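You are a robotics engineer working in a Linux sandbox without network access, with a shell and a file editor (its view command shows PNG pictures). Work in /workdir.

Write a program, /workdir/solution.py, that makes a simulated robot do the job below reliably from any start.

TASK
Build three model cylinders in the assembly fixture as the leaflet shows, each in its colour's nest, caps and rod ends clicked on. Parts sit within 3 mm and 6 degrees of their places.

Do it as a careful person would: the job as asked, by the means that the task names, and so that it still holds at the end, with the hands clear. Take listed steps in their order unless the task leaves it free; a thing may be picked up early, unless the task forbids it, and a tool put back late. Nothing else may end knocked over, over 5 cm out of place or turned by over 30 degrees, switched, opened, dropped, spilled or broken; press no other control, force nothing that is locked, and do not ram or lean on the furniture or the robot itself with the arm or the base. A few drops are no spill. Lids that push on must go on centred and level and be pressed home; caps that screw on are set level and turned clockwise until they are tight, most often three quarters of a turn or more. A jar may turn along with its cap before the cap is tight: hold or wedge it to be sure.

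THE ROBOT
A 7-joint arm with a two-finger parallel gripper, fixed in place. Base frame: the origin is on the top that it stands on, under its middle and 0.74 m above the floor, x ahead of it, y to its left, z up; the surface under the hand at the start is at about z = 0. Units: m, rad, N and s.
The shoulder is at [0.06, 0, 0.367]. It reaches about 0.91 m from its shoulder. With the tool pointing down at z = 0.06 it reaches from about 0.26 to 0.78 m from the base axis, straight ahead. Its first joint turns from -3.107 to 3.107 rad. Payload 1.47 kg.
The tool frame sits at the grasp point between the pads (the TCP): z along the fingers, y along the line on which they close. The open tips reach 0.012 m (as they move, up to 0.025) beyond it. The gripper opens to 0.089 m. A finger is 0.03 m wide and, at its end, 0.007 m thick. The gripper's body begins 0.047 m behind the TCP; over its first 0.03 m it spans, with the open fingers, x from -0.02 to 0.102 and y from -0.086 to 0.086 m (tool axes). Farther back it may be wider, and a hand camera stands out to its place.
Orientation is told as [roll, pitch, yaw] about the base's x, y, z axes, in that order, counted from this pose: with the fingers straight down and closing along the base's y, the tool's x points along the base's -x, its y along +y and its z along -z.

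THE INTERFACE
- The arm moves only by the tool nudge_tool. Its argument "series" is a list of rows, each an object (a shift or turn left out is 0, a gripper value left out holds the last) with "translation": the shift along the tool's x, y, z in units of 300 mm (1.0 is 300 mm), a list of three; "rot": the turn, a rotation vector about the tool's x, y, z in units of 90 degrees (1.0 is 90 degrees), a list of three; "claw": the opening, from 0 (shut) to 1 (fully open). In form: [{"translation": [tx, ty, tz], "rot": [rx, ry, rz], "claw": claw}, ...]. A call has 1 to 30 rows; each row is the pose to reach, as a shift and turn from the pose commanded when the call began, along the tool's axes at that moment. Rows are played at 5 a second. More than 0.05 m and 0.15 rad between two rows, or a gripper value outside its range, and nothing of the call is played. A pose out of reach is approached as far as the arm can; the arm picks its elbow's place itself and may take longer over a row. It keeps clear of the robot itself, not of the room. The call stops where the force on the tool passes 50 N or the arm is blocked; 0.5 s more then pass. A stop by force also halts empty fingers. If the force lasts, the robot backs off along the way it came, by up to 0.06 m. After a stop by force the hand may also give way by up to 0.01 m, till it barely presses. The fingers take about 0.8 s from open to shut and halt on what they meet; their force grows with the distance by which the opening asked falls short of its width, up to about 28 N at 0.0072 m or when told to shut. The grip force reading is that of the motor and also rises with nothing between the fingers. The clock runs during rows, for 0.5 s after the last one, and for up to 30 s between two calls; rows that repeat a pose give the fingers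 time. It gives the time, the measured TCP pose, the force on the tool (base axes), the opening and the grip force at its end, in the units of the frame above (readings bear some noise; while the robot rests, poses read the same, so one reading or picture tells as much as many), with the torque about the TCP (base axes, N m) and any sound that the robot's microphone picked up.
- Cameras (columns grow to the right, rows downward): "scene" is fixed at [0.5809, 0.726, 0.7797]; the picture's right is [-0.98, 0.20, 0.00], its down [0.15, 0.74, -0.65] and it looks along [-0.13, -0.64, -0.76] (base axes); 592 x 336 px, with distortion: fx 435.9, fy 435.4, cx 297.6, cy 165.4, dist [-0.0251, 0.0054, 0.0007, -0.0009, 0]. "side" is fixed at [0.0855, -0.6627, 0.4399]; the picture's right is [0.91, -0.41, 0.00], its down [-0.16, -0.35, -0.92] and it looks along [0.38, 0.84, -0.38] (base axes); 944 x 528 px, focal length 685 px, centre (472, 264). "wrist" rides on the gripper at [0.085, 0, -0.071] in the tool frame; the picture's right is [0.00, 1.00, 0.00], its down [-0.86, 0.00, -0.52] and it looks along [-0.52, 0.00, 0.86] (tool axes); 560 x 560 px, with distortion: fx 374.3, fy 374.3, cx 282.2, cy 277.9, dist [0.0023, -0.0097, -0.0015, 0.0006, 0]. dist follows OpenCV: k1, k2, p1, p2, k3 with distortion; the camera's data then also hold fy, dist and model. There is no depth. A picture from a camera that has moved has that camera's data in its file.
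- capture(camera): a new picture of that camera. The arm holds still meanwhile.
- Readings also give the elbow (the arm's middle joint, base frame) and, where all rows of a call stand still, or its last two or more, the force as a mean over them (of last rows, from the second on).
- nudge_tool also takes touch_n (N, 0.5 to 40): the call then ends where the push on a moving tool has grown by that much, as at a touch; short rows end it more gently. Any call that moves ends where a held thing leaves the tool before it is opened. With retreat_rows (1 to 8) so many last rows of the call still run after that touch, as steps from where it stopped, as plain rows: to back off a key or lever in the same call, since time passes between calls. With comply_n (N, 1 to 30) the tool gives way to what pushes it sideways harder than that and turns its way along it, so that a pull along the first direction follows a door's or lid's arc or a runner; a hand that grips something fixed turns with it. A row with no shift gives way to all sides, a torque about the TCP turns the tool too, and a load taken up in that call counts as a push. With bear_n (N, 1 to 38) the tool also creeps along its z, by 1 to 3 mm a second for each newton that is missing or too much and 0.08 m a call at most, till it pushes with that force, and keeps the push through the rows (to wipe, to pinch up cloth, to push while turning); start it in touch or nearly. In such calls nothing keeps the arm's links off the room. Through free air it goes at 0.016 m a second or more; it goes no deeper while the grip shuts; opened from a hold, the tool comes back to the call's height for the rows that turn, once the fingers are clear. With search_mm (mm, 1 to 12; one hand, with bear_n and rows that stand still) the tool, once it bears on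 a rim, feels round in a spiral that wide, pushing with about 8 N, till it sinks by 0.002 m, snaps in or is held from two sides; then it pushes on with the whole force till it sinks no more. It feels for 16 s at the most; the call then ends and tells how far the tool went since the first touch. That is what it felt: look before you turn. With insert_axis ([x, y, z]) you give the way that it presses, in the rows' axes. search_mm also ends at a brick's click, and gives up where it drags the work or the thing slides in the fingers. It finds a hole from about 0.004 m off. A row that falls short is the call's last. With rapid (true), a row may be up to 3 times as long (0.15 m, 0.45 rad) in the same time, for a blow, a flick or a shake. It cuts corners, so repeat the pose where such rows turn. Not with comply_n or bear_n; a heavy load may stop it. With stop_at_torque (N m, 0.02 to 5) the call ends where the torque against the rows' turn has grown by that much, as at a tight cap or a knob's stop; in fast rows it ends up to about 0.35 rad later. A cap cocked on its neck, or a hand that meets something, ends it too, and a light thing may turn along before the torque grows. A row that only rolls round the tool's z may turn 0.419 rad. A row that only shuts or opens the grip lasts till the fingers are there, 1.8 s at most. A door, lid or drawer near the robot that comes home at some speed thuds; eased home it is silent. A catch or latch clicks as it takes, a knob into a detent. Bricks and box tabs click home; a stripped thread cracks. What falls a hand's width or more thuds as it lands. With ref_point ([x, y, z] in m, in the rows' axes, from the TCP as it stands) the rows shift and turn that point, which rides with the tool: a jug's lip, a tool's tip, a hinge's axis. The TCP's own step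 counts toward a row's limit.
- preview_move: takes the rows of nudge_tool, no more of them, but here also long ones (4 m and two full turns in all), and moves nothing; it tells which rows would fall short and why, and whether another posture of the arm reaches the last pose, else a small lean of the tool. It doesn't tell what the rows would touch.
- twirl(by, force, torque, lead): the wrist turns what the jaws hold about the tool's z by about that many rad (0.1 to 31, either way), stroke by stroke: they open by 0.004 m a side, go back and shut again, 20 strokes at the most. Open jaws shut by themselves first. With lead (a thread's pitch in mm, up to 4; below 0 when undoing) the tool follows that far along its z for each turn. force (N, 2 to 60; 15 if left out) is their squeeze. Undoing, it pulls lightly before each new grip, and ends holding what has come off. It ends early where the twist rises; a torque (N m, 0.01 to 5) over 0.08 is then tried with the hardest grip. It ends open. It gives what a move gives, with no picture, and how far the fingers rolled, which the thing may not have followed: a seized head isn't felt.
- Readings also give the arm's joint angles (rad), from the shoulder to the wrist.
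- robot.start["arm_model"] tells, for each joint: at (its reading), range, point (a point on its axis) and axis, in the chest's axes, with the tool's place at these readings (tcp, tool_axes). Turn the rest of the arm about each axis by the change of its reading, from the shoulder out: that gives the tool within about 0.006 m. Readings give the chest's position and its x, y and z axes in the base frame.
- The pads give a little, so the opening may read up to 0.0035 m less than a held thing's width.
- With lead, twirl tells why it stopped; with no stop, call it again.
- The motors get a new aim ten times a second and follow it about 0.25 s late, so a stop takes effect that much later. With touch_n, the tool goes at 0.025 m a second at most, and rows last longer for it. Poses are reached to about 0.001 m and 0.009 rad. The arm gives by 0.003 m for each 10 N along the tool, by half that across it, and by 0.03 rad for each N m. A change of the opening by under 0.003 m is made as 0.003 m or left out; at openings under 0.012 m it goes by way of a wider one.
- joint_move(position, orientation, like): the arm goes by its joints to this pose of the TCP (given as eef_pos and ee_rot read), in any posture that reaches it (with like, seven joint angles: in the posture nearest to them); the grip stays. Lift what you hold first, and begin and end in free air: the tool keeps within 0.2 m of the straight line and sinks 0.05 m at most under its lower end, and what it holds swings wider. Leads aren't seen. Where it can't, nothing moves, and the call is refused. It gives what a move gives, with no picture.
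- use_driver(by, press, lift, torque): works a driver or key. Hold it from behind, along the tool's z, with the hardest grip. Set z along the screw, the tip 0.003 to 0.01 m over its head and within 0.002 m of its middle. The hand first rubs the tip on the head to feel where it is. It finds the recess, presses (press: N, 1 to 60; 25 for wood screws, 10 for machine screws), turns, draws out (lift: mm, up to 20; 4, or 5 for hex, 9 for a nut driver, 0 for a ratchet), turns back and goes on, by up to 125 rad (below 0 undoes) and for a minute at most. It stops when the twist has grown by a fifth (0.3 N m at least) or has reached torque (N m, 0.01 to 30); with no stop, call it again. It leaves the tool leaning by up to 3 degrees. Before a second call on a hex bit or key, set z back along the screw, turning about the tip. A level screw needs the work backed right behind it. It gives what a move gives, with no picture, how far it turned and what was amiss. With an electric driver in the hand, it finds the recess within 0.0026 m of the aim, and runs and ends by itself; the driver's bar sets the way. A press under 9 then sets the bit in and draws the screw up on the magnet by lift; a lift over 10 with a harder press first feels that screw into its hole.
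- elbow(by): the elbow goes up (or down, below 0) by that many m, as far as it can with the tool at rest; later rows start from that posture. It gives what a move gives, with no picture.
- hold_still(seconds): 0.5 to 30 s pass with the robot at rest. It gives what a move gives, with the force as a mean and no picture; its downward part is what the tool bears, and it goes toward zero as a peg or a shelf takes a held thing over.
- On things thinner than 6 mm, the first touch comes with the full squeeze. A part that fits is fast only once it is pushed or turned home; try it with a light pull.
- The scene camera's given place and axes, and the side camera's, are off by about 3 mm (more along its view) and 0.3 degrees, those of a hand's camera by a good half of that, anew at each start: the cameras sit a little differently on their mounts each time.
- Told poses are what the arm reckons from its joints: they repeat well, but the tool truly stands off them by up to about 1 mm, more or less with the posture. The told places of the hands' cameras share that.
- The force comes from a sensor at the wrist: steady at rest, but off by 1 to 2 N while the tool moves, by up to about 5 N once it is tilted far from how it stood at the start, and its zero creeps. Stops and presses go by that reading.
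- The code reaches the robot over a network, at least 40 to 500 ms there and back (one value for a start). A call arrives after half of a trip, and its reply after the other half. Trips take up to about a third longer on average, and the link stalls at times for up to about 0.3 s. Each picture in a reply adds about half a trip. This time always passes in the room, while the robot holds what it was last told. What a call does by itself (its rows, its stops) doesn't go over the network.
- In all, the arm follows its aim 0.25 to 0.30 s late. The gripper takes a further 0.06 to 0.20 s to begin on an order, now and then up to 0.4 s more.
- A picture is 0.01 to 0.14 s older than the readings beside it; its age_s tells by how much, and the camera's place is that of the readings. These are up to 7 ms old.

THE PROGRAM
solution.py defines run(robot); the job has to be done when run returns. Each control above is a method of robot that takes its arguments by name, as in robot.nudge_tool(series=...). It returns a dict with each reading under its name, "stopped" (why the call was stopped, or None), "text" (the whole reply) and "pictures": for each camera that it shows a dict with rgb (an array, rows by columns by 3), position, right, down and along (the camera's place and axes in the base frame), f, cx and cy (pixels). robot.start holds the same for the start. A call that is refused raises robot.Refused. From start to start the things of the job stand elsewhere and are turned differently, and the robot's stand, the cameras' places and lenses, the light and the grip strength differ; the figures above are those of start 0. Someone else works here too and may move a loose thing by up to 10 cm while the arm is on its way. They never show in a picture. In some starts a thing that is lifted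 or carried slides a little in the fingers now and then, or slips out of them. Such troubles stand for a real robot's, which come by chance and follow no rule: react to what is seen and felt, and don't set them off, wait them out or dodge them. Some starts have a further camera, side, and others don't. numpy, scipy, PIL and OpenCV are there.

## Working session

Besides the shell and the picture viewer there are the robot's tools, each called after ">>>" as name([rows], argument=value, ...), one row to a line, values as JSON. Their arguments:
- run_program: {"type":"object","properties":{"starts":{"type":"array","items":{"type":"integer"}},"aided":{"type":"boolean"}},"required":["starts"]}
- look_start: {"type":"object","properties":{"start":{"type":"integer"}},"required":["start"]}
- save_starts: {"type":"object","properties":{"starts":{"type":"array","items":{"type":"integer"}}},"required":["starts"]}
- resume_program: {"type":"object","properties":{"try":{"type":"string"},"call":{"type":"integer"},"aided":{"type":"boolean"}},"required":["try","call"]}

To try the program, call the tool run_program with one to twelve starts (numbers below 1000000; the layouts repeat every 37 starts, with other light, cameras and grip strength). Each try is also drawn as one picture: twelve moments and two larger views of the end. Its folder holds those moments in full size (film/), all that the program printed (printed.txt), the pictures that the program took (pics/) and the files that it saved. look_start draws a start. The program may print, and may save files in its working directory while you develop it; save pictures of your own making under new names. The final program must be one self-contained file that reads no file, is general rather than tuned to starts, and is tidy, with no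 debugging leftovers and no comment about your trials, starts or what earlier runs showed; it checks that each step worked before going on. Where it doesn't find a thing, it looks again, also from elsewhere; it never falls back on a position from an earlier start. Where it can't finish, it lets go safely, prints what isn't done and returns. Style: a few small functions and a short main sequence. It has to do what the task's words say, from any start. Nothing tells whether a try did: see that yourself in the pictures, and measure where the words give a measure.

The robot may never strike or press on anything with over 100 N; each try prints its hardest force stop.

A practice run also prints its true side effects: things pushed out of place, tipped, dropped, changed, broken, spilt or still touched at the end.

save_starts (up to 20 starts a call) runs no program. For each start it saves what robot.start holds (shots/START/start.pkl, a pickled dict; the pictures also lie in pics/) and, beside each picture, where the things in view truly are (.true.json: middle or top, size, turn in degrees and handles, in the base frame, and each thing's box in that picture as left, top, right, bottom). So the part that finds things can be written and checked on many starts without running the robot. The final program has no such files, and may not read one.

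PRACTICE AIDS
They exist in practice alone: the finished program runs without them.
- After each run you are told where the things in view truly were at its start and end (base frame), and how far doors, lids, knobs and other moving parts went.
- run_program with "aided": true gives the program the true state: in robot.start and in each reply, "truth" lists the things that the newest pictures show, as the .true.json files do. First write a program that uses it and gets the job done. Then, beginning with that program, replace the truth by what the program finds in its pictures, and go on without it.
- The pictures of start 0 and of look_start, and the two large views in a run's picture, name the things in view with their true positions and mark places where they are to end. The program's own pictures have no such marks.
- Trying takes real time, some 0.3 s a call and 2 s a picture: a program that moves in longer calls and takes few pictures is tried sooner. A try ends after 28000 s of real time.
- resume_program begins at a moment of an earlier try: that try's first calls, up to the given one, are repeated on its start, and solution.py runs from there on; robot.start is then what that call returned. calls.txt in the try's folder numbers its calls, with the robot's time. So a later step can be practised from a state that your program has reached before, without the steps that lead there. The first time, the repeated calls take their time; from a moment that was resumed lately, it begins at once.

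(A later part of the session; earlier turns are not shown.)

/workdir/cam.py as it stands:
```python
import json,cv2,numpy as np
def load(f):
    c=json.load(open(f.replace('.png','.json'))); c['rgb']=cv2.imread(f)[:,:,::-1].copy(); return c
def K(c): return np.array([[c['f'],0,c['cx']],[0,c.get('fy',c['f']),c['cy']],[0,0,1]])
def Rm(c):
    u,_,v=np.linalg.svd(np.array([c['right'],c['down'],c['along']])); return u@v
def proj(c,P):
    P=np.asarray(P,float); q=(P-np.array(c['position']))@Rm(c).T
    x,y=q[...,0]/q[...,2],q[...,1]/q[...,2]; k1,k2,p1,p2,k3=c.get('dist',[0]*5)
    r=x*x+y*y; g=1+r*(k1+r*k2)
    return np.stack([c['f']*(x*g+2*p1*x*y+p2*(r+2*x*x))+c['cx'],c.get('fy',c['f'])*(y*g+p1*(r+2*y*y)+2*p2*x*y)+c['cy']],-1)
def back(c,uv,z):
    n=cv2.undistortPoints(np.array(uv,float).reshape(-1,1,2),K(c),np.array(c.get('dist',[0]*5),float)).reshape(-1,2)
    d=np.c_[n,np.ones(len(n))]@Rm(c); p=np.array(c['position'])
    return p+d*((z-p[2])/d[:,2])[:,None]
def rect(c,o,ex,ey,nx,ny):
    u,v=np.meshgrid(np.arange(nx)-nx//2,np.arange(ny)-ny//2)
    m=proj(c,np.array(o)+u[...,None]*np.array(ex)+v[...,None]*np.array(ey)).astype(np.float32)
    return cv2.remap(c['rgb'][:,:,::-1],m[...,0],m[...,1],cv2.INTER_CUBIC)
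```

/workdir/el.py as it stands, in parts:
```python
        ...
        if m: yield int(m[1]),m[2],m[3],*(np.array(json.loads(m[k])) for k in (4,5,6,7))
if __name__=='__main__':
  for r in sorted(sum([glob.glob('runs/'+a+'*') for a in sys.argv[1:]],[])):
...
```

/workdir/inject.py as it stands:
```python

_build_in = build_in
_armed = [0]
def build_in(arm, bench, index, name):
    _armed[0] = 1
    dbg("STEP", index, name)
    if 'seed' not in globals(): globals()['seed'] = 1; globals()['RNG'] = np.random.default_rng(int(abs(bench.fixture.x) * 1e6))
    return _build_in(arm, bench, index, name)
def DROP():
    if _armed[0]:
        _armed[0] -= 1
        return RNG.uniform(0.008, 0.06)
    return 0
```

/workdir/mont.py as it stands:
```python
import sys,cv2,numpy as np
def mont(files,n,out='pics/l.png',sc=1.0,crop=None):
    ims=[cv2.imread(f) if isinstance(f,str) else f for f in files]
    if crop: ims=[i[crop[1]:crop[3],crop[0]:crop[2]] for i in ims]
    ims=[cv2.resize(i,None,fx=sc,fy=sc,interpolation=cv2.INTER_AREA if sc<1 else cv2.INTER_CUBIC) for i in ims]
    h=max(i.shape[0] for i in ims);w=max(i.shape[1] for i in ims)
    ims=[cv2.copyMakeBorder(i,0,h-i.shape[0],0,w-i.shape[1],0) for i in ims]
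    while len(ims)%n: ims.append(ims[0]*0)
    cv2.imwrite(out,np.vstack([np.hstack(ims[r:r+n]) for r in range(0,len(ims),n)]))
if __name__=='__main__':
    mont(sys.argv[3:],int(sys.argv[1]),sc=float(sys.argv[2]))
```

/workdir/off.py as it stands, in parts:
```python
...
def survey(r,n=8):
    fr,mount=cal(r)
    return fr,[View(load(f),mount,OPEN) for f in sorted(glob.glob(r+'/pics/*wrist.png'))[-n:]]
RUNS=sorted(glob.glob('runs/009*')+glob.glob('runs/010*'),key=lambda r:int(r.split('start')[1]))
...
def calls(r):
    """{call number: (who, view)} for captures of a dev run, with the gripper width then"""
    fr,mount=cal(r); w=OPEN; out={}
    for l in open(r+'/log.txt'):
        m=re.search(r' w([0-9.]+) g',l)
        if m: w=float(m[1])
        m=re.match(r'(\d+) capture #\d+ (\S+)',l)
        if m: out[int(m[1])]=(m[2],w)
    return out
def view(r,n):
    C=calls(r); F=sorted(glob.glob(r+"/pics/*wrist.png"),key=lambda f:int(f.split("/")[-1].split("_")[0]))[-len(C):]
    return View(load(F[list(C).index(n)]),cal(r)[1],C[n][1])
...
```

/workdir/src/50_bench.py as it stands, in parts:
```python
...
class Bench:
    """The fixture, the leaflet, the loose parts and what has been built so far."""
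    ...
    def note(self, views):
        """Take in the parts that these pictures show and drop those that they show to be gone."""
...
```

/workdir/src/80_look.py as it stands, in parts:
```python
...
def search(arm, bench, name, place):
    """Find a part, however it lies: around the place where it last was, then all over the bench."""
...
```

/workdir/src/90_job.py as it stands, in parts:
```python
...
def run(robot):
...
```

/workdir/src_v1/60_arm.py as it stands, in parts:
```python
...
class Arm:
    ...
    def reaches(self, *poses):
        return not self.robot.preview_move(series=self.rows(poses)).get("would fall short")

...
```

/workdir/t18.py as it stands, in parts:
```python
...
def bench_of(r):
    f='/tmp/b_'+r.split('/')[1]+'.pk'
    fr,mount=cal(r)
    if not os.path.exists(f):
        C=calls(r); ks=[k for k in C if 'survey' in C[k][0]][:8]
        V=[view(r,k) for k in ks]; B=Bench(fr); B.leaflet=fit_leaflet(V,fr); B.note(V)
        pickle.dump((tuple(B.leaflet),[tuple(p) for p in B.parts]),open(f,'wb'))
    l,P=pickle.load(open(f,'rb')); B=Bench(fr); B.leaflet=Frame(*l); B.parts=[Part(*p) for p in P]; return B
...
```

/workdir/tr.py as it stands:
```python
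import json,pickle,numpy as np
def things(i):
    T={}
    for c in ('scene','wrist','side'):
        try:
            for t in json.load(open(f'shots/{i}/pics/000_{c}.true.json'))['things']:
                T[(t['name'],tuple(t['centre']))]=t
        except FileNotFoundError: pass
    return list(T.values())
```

```bash
cd /workdir; cat > t24.py <<'E'
from ds import *
r='runs/025_start5'; B=bench_of(r); C=calls(r); ks=[k for k in C if 'look_closely' in C[k][0] and k<265]
f=lambda:{(p.name,*p.at[:2].round(2).tolist()):round(float(p.score),2) for p in B.parts}
for a,b in zip(ks[::2],ks[1::2]):
    old=f(); V=[view(r,a),view(r,b)]; B.note(V); new=f()
    print(a,'gone',{k:v for k,v in old.items() if k not in new},'new',{k:v for k,v in new.items() if k not in old})
E
python3 t24.py; awk '/^[0-9]/{n=$1} n>=250&&n<=268' runs/025_start5/log.txt | grep -v '^#T' | sed -E 's/ q\[[^]]*\] e\[[^]]*\]//; s/, /,/g' | cut -c1-200
```

```text
32 gone {} new {}
52 gone {} new {}
69 gone {} new {('red housing', 0.42, 0.25): 0.78}
81 gone {('small piston', 0.58, 0.35): 0.68} new {('small piston', 0.59, 0.35): 0.73}
98 gone {('black housing', 0.67, 0.39): 0.82} new {('black housing', 0.63, 0.29): 0.63}
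117 gone {('red housing', 0.42, 0.25): 0.78} new {('rod end', 0.49, 0.0): 0.27}
134 gone {} new {('black housing', 0.42, 0.25): 0.85}
146 gone {('spring', 0.6, 0.19): 0.57} new {('spring', 0.6, 0.18): 0.58}
160 gone {} new {('silver housing', 0.69, 0.15): 0.71}
171 gone {('black housing', 0.42, 0.25): 0.85, ('small piston', 0.59, 0.35): 0.58} new {('small piston', 0.58, 0.35): 0.59}
190 gone {('large piston', 0.47, 0.29): 0.67, ('spring', 0.6, 0.18): 0.58, ('red housing', 0.38, 0.29): 0.83} new {('spring', 0.6, 0.19): 0.56}
207 gone {('small piston', 0.58, 0.35): 0.57} new {('large piston', 0.46, 0.29): 0.67, ('spring', 0.59, 0.35): 0.26}
252 gone {('spring', 0.59, 0.35): 0.26, ('black housing', 0.63, 0.29): 0.63} new {('small piston', 0.59, 0.35): 0.63}
250 capture #87 look<look_round<search {'camera': 'wrist'} taken
## located [([0.5847,0.3519,0.024],0,0.51),([0.5847,0.3519,0.024],0,0.51),([0.5847,0.3519,0.024],0,0.5),([0.5814,0.3521,0.024],0,0.35)]
## plan small piston [0.5847,0.3519,0.0] 0.5077 (array([0.5847,0.3519,0.0529]),np.float64(0.06),0) 0.005
251 t595.5 nudge move<travel<look_closely  p[0.5846,0.3524,0.1278] r[0.0,-0.002,2.796] F[-0.4,0.4,0.0] w0.022 g0.1 
252 capture #88 look<look_closely<pick {'camera': 'wrist'} taken
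253 t598.1 nudge move<look_closely<pick  p[0.5843,0.3516,0.128] r[0.0,0.0,-2.485] F[-0.5,0.2,0.0] w0.022 g0.1 
254 capture #89 look<look_closely<pick {'camera': 'wrist'} taken
## plan small piston [0.585,0.3519,0.0] 0.6241 (array([0.585 ,0.3519,0.0529]),np.float64(0.06),0) 0.005
255 t603.4 nudge move<pick<bring {'touch_n': 6} p[0.5852,0.3516,0.0531] r[0.0,0.0,-2.487] F[-0.3,0.2,-0.2] w0.022 g0.0 
256 t604.7 nudge grip<pick<bring  p[0.5852,0.3516,0.0531] r[0.0,0.0,-2.487] F[-0.6,0.3,-0.1] w0.01 g27.9 
257 t605.9 nudge move<pick<bring  p[0.5847,0.3521,0.0797] r[0.0,0.0,-2.487] F[-0.6,0.2,-0.3] w0.01 g27.9 
258 INJECT d=0.011
## INJECT 0.011
259 t612.3 nudge move<carry<insert  p[0.4751,0.1605,0.0967] r[0.0,-0.002,2.353] F[-0.5,0.2,-0.1] w0.0 g22.8 
260 capture #90 look<is_seated<build_in {'camera': 'wrist'} taken
## seated small piston [-0.7159,2.9746,0.0009] 0.13079999387264252 False
261 t614.7 nudge move<is_seated<build_in  p[0.4764,0.1602,0.1099] r[0.002,0.0,3.051] F[-0.7,0.2,-0.2] w0.05 g0.1 
262 capture #91 look<is_seated<build_in {'camera': 'wrist'} taken
## seated small piston [-3.8056,-0.3504,0.0053] 0.2839 False
## SEARCH small piston [0.4751,0.1605,0.0]
263 t618.5 nudge move<travel<look_round  p[0.4758,0.1301,0.1202] r[-0.003,0.0,1.609] F[-0.3,0.2,0.1] w0.0888 g0.1 
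264 capture #92 look<look_round<search {'camera': 'wrist'} taken
265 t623.2 nudge move<travel<look_round  p[0.5033,0.1719,0.1201] r[0.002,0.002,-2.775] F[-0.7,0.3,0.2] w0.0888 g0.1 
266 capture #93 look<look_round<search {'camera': 'wrist'} taken
267 t627.8 nudge move<travel<look_round  p[0.456,0.1835,0.1203] r[0.002,0.0,-0.871] F[-0.5,0.2,0.0] w0.0888 g0.0 
268 capture #94 look<look_round<search {'camera': 'wrist'} taken
## located [([0.4485,0.1048,0.0341],78,0.21),([0.4925,0.218,0.03],34,0.2),([0.4613,0.1756,0.0163],123,0.2),([0.5089,0.2472,0.0149],88,0.19)]
## SEARCH small piston [0.4688,0.1672,0.0]
```

```bash
cd /workdir; cat > replay.py <<'E'
"""replay a dev run's log into the current source (as long as it makes the same calls)"""
from off import *
import off,sys
class Stop(Exception): pass
class Replay:
    class Refused(Exception): pass
    def __init__(s,r,upto):
        s.L=[l for l in open(r+'/log.txt') if re.match(r'\d+ ',l) and 'INJECT' not in l]; s.i=0; s.upto=upto; s.n=0
        k=sum(' capture ' in l[:16] for l in s.L)
        s.F=sorted(glob.glob(r+"/pics/*wrist.png"),key=lambda f:int(f.split("/")[-1].split("_")[0]))[-k:]
        s.start=s.parse(s.L[0])
    def parse(s,l):
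        g=lambda k:json.loads(re.search(' '+k+r'(\[[^\]]*\])',l)[1])
        return dict(eef_pos=g('p'),ee_rot=g('r'),elbow=g('e'),gripper_width=float(re.search(r' w([0-9.]+) g',l)[1]),grasp_force=float(re.search(r' g(-?[0-9.]+) q',l)[1]),text=l,stopped='x' if 'stopped in' in l or 'INJ' in s.prev(l) else None)
    def prev(s,l): return 'INJ' if ' w0.0 ' in l and 'carry<insert' in l else ''
    def __getattr__(s,name):
        def call(**kw):
            l=s.L[s.i]; s.i+=1; s.n=int(l.split()[0])
            if s.n>s.upto: raise Stop
            if name[:5] not in l[:40]: print('DIVERGED at',s.n,name,l[:80]); raise Stop
            if name=='capture': return dict(pictures=dict(wrist=load(s.F.pop(0))))
            if name=='preview_move': return {} if 'every row is in reach' in l else {'would fall short':1}
            return s.parse(l)
        return call
def replay(r,upto):
    R=Replay('runs/'+r,upto); got={}
    B0=off.Bench.__init__
    def init(s,f): B0(s,f); got['bench']=s
    off.Bench.__init__=init
    try: off.run(R)
    except Stop: pass
    return got['bench']
if __name__=='__main__':
    B=replay(sys.argv[1],int(sys.argv[2]))
    for p in B.parts: print(p.name,p.at.round(3),p.axis.round(2),round(float(p.score),2))
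E
time python3 replay.py 025_start5 263
```

```text
Traceback (most recent call last):
  File "/workdir/replay.py", line 34, in <module>
    B=replay(sys.argv[1],int(sys.argv[2]))
  File "/workdir/replay.py", line 30, in replay
    try: off.run(R)
         ~~~~~~~^^^
  File "<string>", line 1110, in run
  File "/workdir/off.py", line 15, in survey
    fr,mount=cal(r)
             ~~~^^^
  File "/workdir/off.py", line 10, in cal
    try: t=open(r+'/'+f).read()
                ~^~~~
TypeError: unsupported operand type(s) for +: 'Arm' and 'str'

real	0m1.757s
user	0m1.825s
sys	0m0.135s
```

```bash
cd /workdir; ls; cat build.sh; wc -l src/*.py
```

```text
__pycache__
base.py
build.sh
cam.py
dev.py
ds.py
el.py
ev.py
inject.py
lg.sh
mont.py
off.py
pics
replay.py
resume.py
runs
shots
sm.py
solution.py
src
src_v1
start0
t1.py
t10.py
t11.py
t12.py
t13.py
t14.py
t15.py
t16.py
t17.py
t18.py
t19.py
t2.py
t20.py
t21.py
t22.py
t23.py
t24.py
t3.py
t4.py
t5.py
t6.py
t6b.py
t7.py
t8.py
t9.py
tr.py
ts.sh
vis.py
#!/bin/bash
cd /workdir
if [ "$1" = dev ]; then cat src/[0-9]*.py dev.py > solution.py; else cat src/[0-9]*.py | grep -v '^ *dbg(' > solution.py; fi
[ "$2" = inject ] && cat inject.py >> solution.py
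python3 -m py_compile solution.py && wc -l solution.py
  175 src/10_head.py
   85 src/20_view.py
   56 src/30_fixture.py
  139 src/40_parts.py
   78 src/45_fallen.py
   90 src/50_bench.py
   99 src/60_arm.py
  139 src/70_plan.py
  103 src/80_look.py
  154 src/90_job.py
 1118 total
```

```bash
cd /workdir; cat src/10_head.py src/20_view.py src/30_fixture.py
```

```text
"""Builds three model cylinders in the assembly fixture, step by step as the leaflet shows."""
import itertools
from collections import namedtuple

import cv2
import numpy as np
from scipy.ndimage import maximum_filter1d
from scipy.optimize import least_squares
from scipy.spatial import cKDTree
from scipy.spatial.transform import Rotation

UP = np.array([0.0, 0.0, 1.0])

# The robot. Boxes are (low corner, high corner).
SHOULDER = np.array([0.06, 0.0, 0.367])
OPEN = 0.0888
CAMERA = np.array([0.085, 0.0, -0.071])
CAMERA_AXES = np.array([[0, 1, 0], [-0.857, 0, -0.5153], [-0.5153, 0, 0.857]])
PLATE = ((-0.14, -0.14, 0.068), (0.141, 0.211, 0.101))
HAND = [((-0.025, -0.05, -0.08), (0.025, 0.05, -0.047)), ((-0.042, -0.05, -0.2), (0.042, 0.05, -0.072)),
        ((0.0, -0.035, -0.13), (0.107, 0.035, -0.06)), ((-0.068, -0.035, -0.17), (0.0, 0.035, -0.085)),
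        ((-0.07, -0.07, -0.33), (0.07, 0.07, -0.19)), ((-0.125, -0.06, -0.3), (0.0, 0.06, -0.2))]
HALF_PAD = 0.0155

# The fixture, in its own frame: x along the nests, y away from the labels, origin under the middle nest.
NEST_X = (-0.075, 0.0, 0.075)
TOP = 0.0162
SWATCHES = [((x - 0.028, -0.0455, TOP), (x - 0.012, -0.0325, TOP)) for x in NEST_X]
LABELS = [((x - 0.009, -0.0455, TOP), (x + 0.029, -0.0325, TOP)) for x in NEST_X]
FIXTURE = [((-0.12, -0.051, 0), (0.12, 0.039, TOP)), ((-0.138, -0.017, 0), (0.138, 0.005, 0.008))]
WORK_AREA = ((-0.41, -0.27, 0), (0.41, 0.26, 0))

# The leaflet on its easel, in its own frame: origin under the middle of its lower edge.
LEAFLET = np.array([[x, y, z] for x in (-0.21, 0.21) for y, z in ((0, 0), (0.19, 0.265), (0.19, 0))])

# The parts. A solid is a list of (radius, bottom, top), its main body first. `shade` bounds the brightness
# against the bench, `grip` is the width, bottom and top of the place to hold, `seat` the foot's built-in height.
Kind = namedtuple("Kind", "hue shade solid grip seat")
SHELL = ((0.0198, 0.002, 0.025), (0.0172, 0.025, 0.025))
LARGE_PISTON = ((0.0164, 0.001, 0.0055), (0.005, 0.006, 0.047))
SMALL_PISTON = ((0.0121, 0.001, 0.0058), (0.0045, 0.006, 0.048))
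COIL = ((0.008, 0.0005, 0.0105),)
LID = ((0.02, 0.004, 0.011), (0.0165, 0.001, 0.001), (0.006, 0.001, 0.001), (0.006, 0.011, 0.011))
KNOB = ((0.009, 0, 0.015), (0.0055, 0, 0))
KINDS = {
    "red housing": Kind("red", (0, 9), SHELL, (0.04, 0.010, 0.025), 0.009),
    "black housing": Kind("grey", (0, 0.55), SHELL, (0.04, 0.010, 0.025), 0.009),
    "silver housing": Kind("grey", (0.55, 9), SHELL, (0.04, 0.010, 0.025), 0.009),
    "large piston": Kind("grey", (0, 0.6), LARGE_PISTON, (0.01, 0.028, 0.046), 0.013),
    "small piston": Kind("grey", (0.75, 9), SMALL_PISTON, (0.01, 0.028, 0.046), 0.013),
    "spring": Kind("grey", (0.4, 0.92), COIL, (0.016, 0.002, 0.011), 0.019),
    "cap": Kind("blue", (0, 9), LID, (0.04, 0.005, 0.011), 0.031),
    "rod end": Kind("yellow", (0, 9), KNOB, (0.018, 0.003, 0.015), 0.0525),
}


class Trouble(Exception):
    """A step can't be done."""


# ---------------------------------------------------------------- geometry

def unit(v):
    return v / np.maximum(np.linalg.norm(v, axis=-1, keepdims=True), 1e-12)


def wrap(angle):
    return (angle + np.pi) % (2 * np.pi) - np.pi


def flat(angle):
    return np.array([np.cos(angle), np.sin(angle), 0.0])


def about_z(angle):
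    return np.array([flat(angle), flat(angle + np.pi / 2), UP]).T


def at_height(p, z):
    return np.array([p[0], p[1], z])


def bearing(p):
    return np.arctan2(p[1] - SHOULDER[1], p[0] - SHOULDER[0])


def span(p):
    return np.hypot(p[0] - SHOULDER[0], p[1] - SHOULDER[1])


def tool_axes(heading, tilt=0.0):
    """The tool with its camera toward `heading` and its fingers leaning that way by `tilt`."""
    c, s = np.cos(tilt), np.sin(tilt)
    return about_z(heading) @ np.array([[c, 0, s], [0, -1, 0], [s, 0, -c]])


def tip_length(width):
    """How far the finger tips reach beyond the TCP: they swing on 55 mm links."""
    return np.sqrt(0.055 ** 2 - (width / 2 - 0.009) ** 2) - 0.030


def finger_boxes(width):
    """Tips, shanks and knuckles of both fingers, in the tool frame."""
    y, z = width / 2, tip_length(width)
    one = [((-0.0155, y, z - 0.02), (0.0155, y + 0.0075, z)),
           ((-0.0155, y, z - 0.06), (0.0155, y + 0.0145, z - 0.018)),
           ((-0.02, y, z - 0.085), (0.02, y + 0.042, z - 0.042))]
    return one + [((a[0], -b[1], a[2]), (b[0], -a[1], b[2])) for a, b in one]


def box_points(box, step=1.0):
    axes = [np.linspace(a, b, 1 + int(np.ceil((b - a) / step))) for a, b in zip(*box)]
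    return np.stack(np.meshgrid(*axes, indexing="ij"), -1).reshape(-1, 3)


def box_distance(points, box):
    beyond = np.maximum(np.array(box[0]) - points, points - np.array(box[1]))
    return np.linalg.norm(np.maximum(beyond, 0), axis=-1) + np.minimum(beyond.max(-1), 0)


def circle(radius, z, count=40):
    """Points of a level circle and its tangents there."""
    a = np.arange(count) * 2 * np.pi / count
    return (np.c_[radius * np.cos(a), radius * np.sin(a), np.full(count, z)],
            np.c_[-np.sin(a), np.cos(a), np.zeros(count)])


def along(axis):
    """Axes whose z is `axis`."""
    return Rotation.from_euler("yz", [np.arccos(np.clip(axis[2], -1, 1)), np.arctan2(axis[1], axis[0])]).as_matrix()


def directions(count):
    """Unit vectors spread evenly over all sides."""
    z = np.linspace(1, -1, count)
    return np.array([np.sqrt(1 - h * h) * flat(2.39996 * i) + h * UP for i, h in enumerate(z)])


class Part(namedtuple("Part", "name solid at axis score")):
    """A solid with its foot `at`; `axis` points from there to its top."""

    @classmethod
    def upright(cls, name, at):
        return cls(name, KINDS[name].solid, np.array(at, float), UP, 0.0)

    @property
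    def stands(self):
        return self.axis[2] == 1 and self.at[2] == 0

    @property
    def height(self):
        return max(top for _, _, top in self.solid)

    @property
    def middle(self):
        return self.at + self.axis * self.height / 2

    @property
    def points(self):
        rings = [circle(radius, z, 24)[0] for radius, *ends in self.solid for z in ends]
        return self.at + np.vstack(rings) @ along(self.axis).T

    def placed(self, middle, axis):
        return self._replace(at=middle - axis * self.height / 2, axis=axis)


class Frame(namedtuple("Frame", "x y yaw")):
    """A frame that lies on the table."""

    def to_base(self, points):
        return np.asarray(points) @ about_z(self.yaw).T + [self.x, self.y, 0]

    def from_base(self, points):
        return (np.asarray(points) - [self.x, self.y, 0]) @ about_z(self.yaw)


# ---------------------------------------------------------------- pictures

class View:
    """A hand camera picture with its camera; `mount` corrects the told place and axes."""

    def __init__(self, picture, mount, width):
        self.rgb = np.asarray(picture["rgb"], np.float32)
        axes = np.array([picture["right"], picture["down"], picture["along"]])
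        self.told = np.array(picture["position"], float), Rotation.from_matrix(axes).as_matrix()
        self.focal = np.array([picture["f"], picture.get("fy", picture["f"])])
        self.centre = np.array([picture["cx"], picture["cy"]])
        self.dist = np.array(picture.get("dist", np.zeros(5)), float)
        self.remount(mount)
        self.bench = np.median(self.rgb, (0, 1)) + 5
        self.free = np.zeros(self.rgb.shape[:2], np.uint8)
        self.free[2:-25, 2:-2] = 1
        self.tool = self.told[1].T @ CAMERA_AXES
        self.tcp = self.told[0] - self.tool @ CAMERA
        for box in finger_boxes(width):
            self.hide(self.tcp + box_points(box, 0.01) @ self.tool.T, 6)

    def remount(self, mount):
        position, axes = self.told
        self.eye = position + axes.T @ mount[:3]
        self.axes = Rotation.from_rotvec(mount[3:]).as_matrix() @ axes

    def project(self, points):
        q = (points - self.eye) @ self.axes.T
        xy = np.clip(q[..., :2] / np.maximum(q[..., 2:], 1e-3), -1.5, 1.5)
        x, y, r2 = xy[..., 0], xy[..., 1], (xy ** 2).sum(-1)
        k1, k2, p1, p2 = self.dist[:4]
        gain = 1 + r2 * (k1 + r2 * k2)
        return np.stack([x * gain + 2 * p1 * x * y + p2 * (r2 + 2 * x * x),
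                         y * gain + 2 * p2 * x * y + p1 * (r2 + 2 * y * y)], -1) * self.focal + self.centre

    def on_plane(self, pixel, z):
        ray = np.append((np.asarray(pixel) - self.centre) / self.focal, 1) @ self.axes
        return self.eye + ray * (z - self.eye[2]) / min(ray[2], -1e-3)

    def sample(self, pixels, image=None):
        image = self.rgb if image is None else image
        grid = pixels.reshape(-1, pixels.shape[-2], 2).astype(np.float32)
        return cv2.remap(image, grid, None, cv2.INTER_LINEAR).reshape(pixels.shape[:-1] + image.shape[2:])

    def colours(self, points):
        return self.sample(self.project(points))

    def sees(self, points):
        return self.sample(self.project(points), self.free) > 0

    def shows(self, points, share=1.0):
        return self.sees(points).mean() >= share and np.linalg.norm(points[0] - self.eye) < 0.55

    def hide(self, points, margin=3):
        """Mask the convex hull of those points that are in or near the field of view."""
        q = (points - self.eye) @ self.axes.T
        points = points[abs(q[:, :2]).max(1) < 1.5 * q[:, 2]]
        if len(points):
            hull = cv2.convexHull(self.project(points).astype(np.int32))
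            cv2.fillConvexPoly(self.free, hull, 0)
            cv2.polylines(self.free, [hull], True, 0, 2 * margin)

    def edges(self, points, tangents, reach):
        """The strongest edge within `reach` pixels of each point: its pixel, normal and weight."""
        pixels = self.project(points)
        along = unit(self.project(points + 1e-4 * tangents) - pixels)
        normal = along[:, ::-1] * [1, -1]
        steps = np.arange(-reach - 1.5, reach + 1.6, 0.5)
        lines = pixels[:, None] + steps[:, None] * normal[:, None]
        left, middle, right = (self.sample(lines + side * along[:, None]) for side in (-1.5, 0, 1.5))
        profile, steps = (left + middle + right) / 3, steps[2:-2]
        slope = (np.linalg.norm(profile[:, 4:] - profile[:, :-4], axis=2)
                 - np.linalg.norm(left - right, axis=2)[:, 2:-2])
        best = 1 + np.argmax((slope * np.exp(-0.5 * (steps / reach) ** 2))[:, 1:-1], 1)
        a, b, c = (slope[np.arange(len(best)), best + k] for k in (-1, 0, 1))
        offset = steps[best] + np.clip(0.25 * (a - c) / np.minimum(a - 2 * b + c, -1e-3), -0.5, 0.5)
        found = pixels + offset[:, None] * normal
        free = (self.sample(pixels, self.free) > 0) & (self.sample(found, self.free) > 0)
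        return found, normal, np.clip((b - 2) / 12, 0, 1) * free


def reddish(rgb):
    return rgb[..., 0] > 1.45 * rgb[..., 1:].max(-1) + 10


# ---------------------------------------------------------------- finding the fixture

def label_edges():
    points, tangents = [], []
    for box in SWATCHES + LABELS:
        corners = box_points(box)[[0, 1, 3, 2, 0]]
        for a, b in zip(corners, corners[1:]):
            share = np.linspace(0.12, 0.88, int(np.linalg.norm(b - a) / 0.0025))[:, None]
            points.append(a + share * (b - a))
            tangents.append(unit(b - a) + 0 * share)
    return np.vstack(points), np.vstack(tangents)


def fit_fixture(views, frame, mount, reaches):
    """Fit the fixture's place and the camera's mount to the label edges; also the share that agrees."""
    points, tangents = label_edges()
    leeway = np.repeat([0.002, 0.003], 3) * (1 if len(views) > 2 else 0.01)

    def misses(x, matches):
        model = Frame(*x[:3]).to_base(points)
        for view, (found, normal, _) in zip(views, matches):
            view.remount(x[3:])
            yield ((view.project(model) - found) * normal).sum(1)

    def cost(x, matches):
        return np.concatenate([m * w for m, (_, _, w) in zip(misses(x, matches), matches)]
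                              + [(x[3:] - mount) / leeway])

    x = np.r_[frame, mount]
    for reach in reaches:
        frame = Frame(*x[:3])
        matches = [v.edges(frame.to_base(points), tangents @ about_z(frame.yaw).T, reach) for v in views]
        x = least_squares(cost, x, args=(matches,), loss="cauchy", f_scale=reach / 3, x_scale=0.001).x
    agree = np.mean([(abs(m) < 0.8) * w for m, (_, _, w) in zip(misses(x, matches), matches)])
    return Frame(*x[:3]), x[3:], agree


def spot_fixture(view):
    """The fixture's frame, from its red swatch and the row of labels; None if it isn't in view."""
    strip = box_points(((-0.115, -0.05, TOP), (0.115, -0.028, TOP)), 0.003)
    strip = strip[np.all([box_distance(strip, box) > 0.001 for box in SWATCHES], 0)]
    white = np.any([box_distance(strip, box) < 1e-6 for box in LABELS], 0)
    pattern, yaws = unit(white - white.mean()), np.radians(np.arange(0, 360, 2))
    _, _, stats, centres = cv2.connectedComponentsWithStats((reddish(view.rgb) * view.free).astype(np.uint8))
    guesses = []
    for centre, swatch in itertools.product(centres[1:][stats[1:, 4] > 15], SWATCHES):
        anchor, middle = view.on_plane(centre, TOP), np.mean(swatch, 0)
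        frames = [Frame(*(anchor - about_z(yaw) @ middle)[:2], yaw) for yaw in yaws]
        grey = view.colours(np.array([f.to_base(strip) for f in frames])).mean(-1)
        likeness = unit(grey - grey.mean(1, keepdims=True)) @ pattern
        guesses.append((likeness.max(), frames[likeness.argmax()]))
    fits = [fit_fixture([view], frame, np.zeros(6), (3, 2, 2)) for _, frame in sorted(guesses)[-4:]]
    frame, _, agree = max(fits, key=lambda fit: fit[2], default=(None, None, 0))
    return frame if agree > 0.78 else None
```

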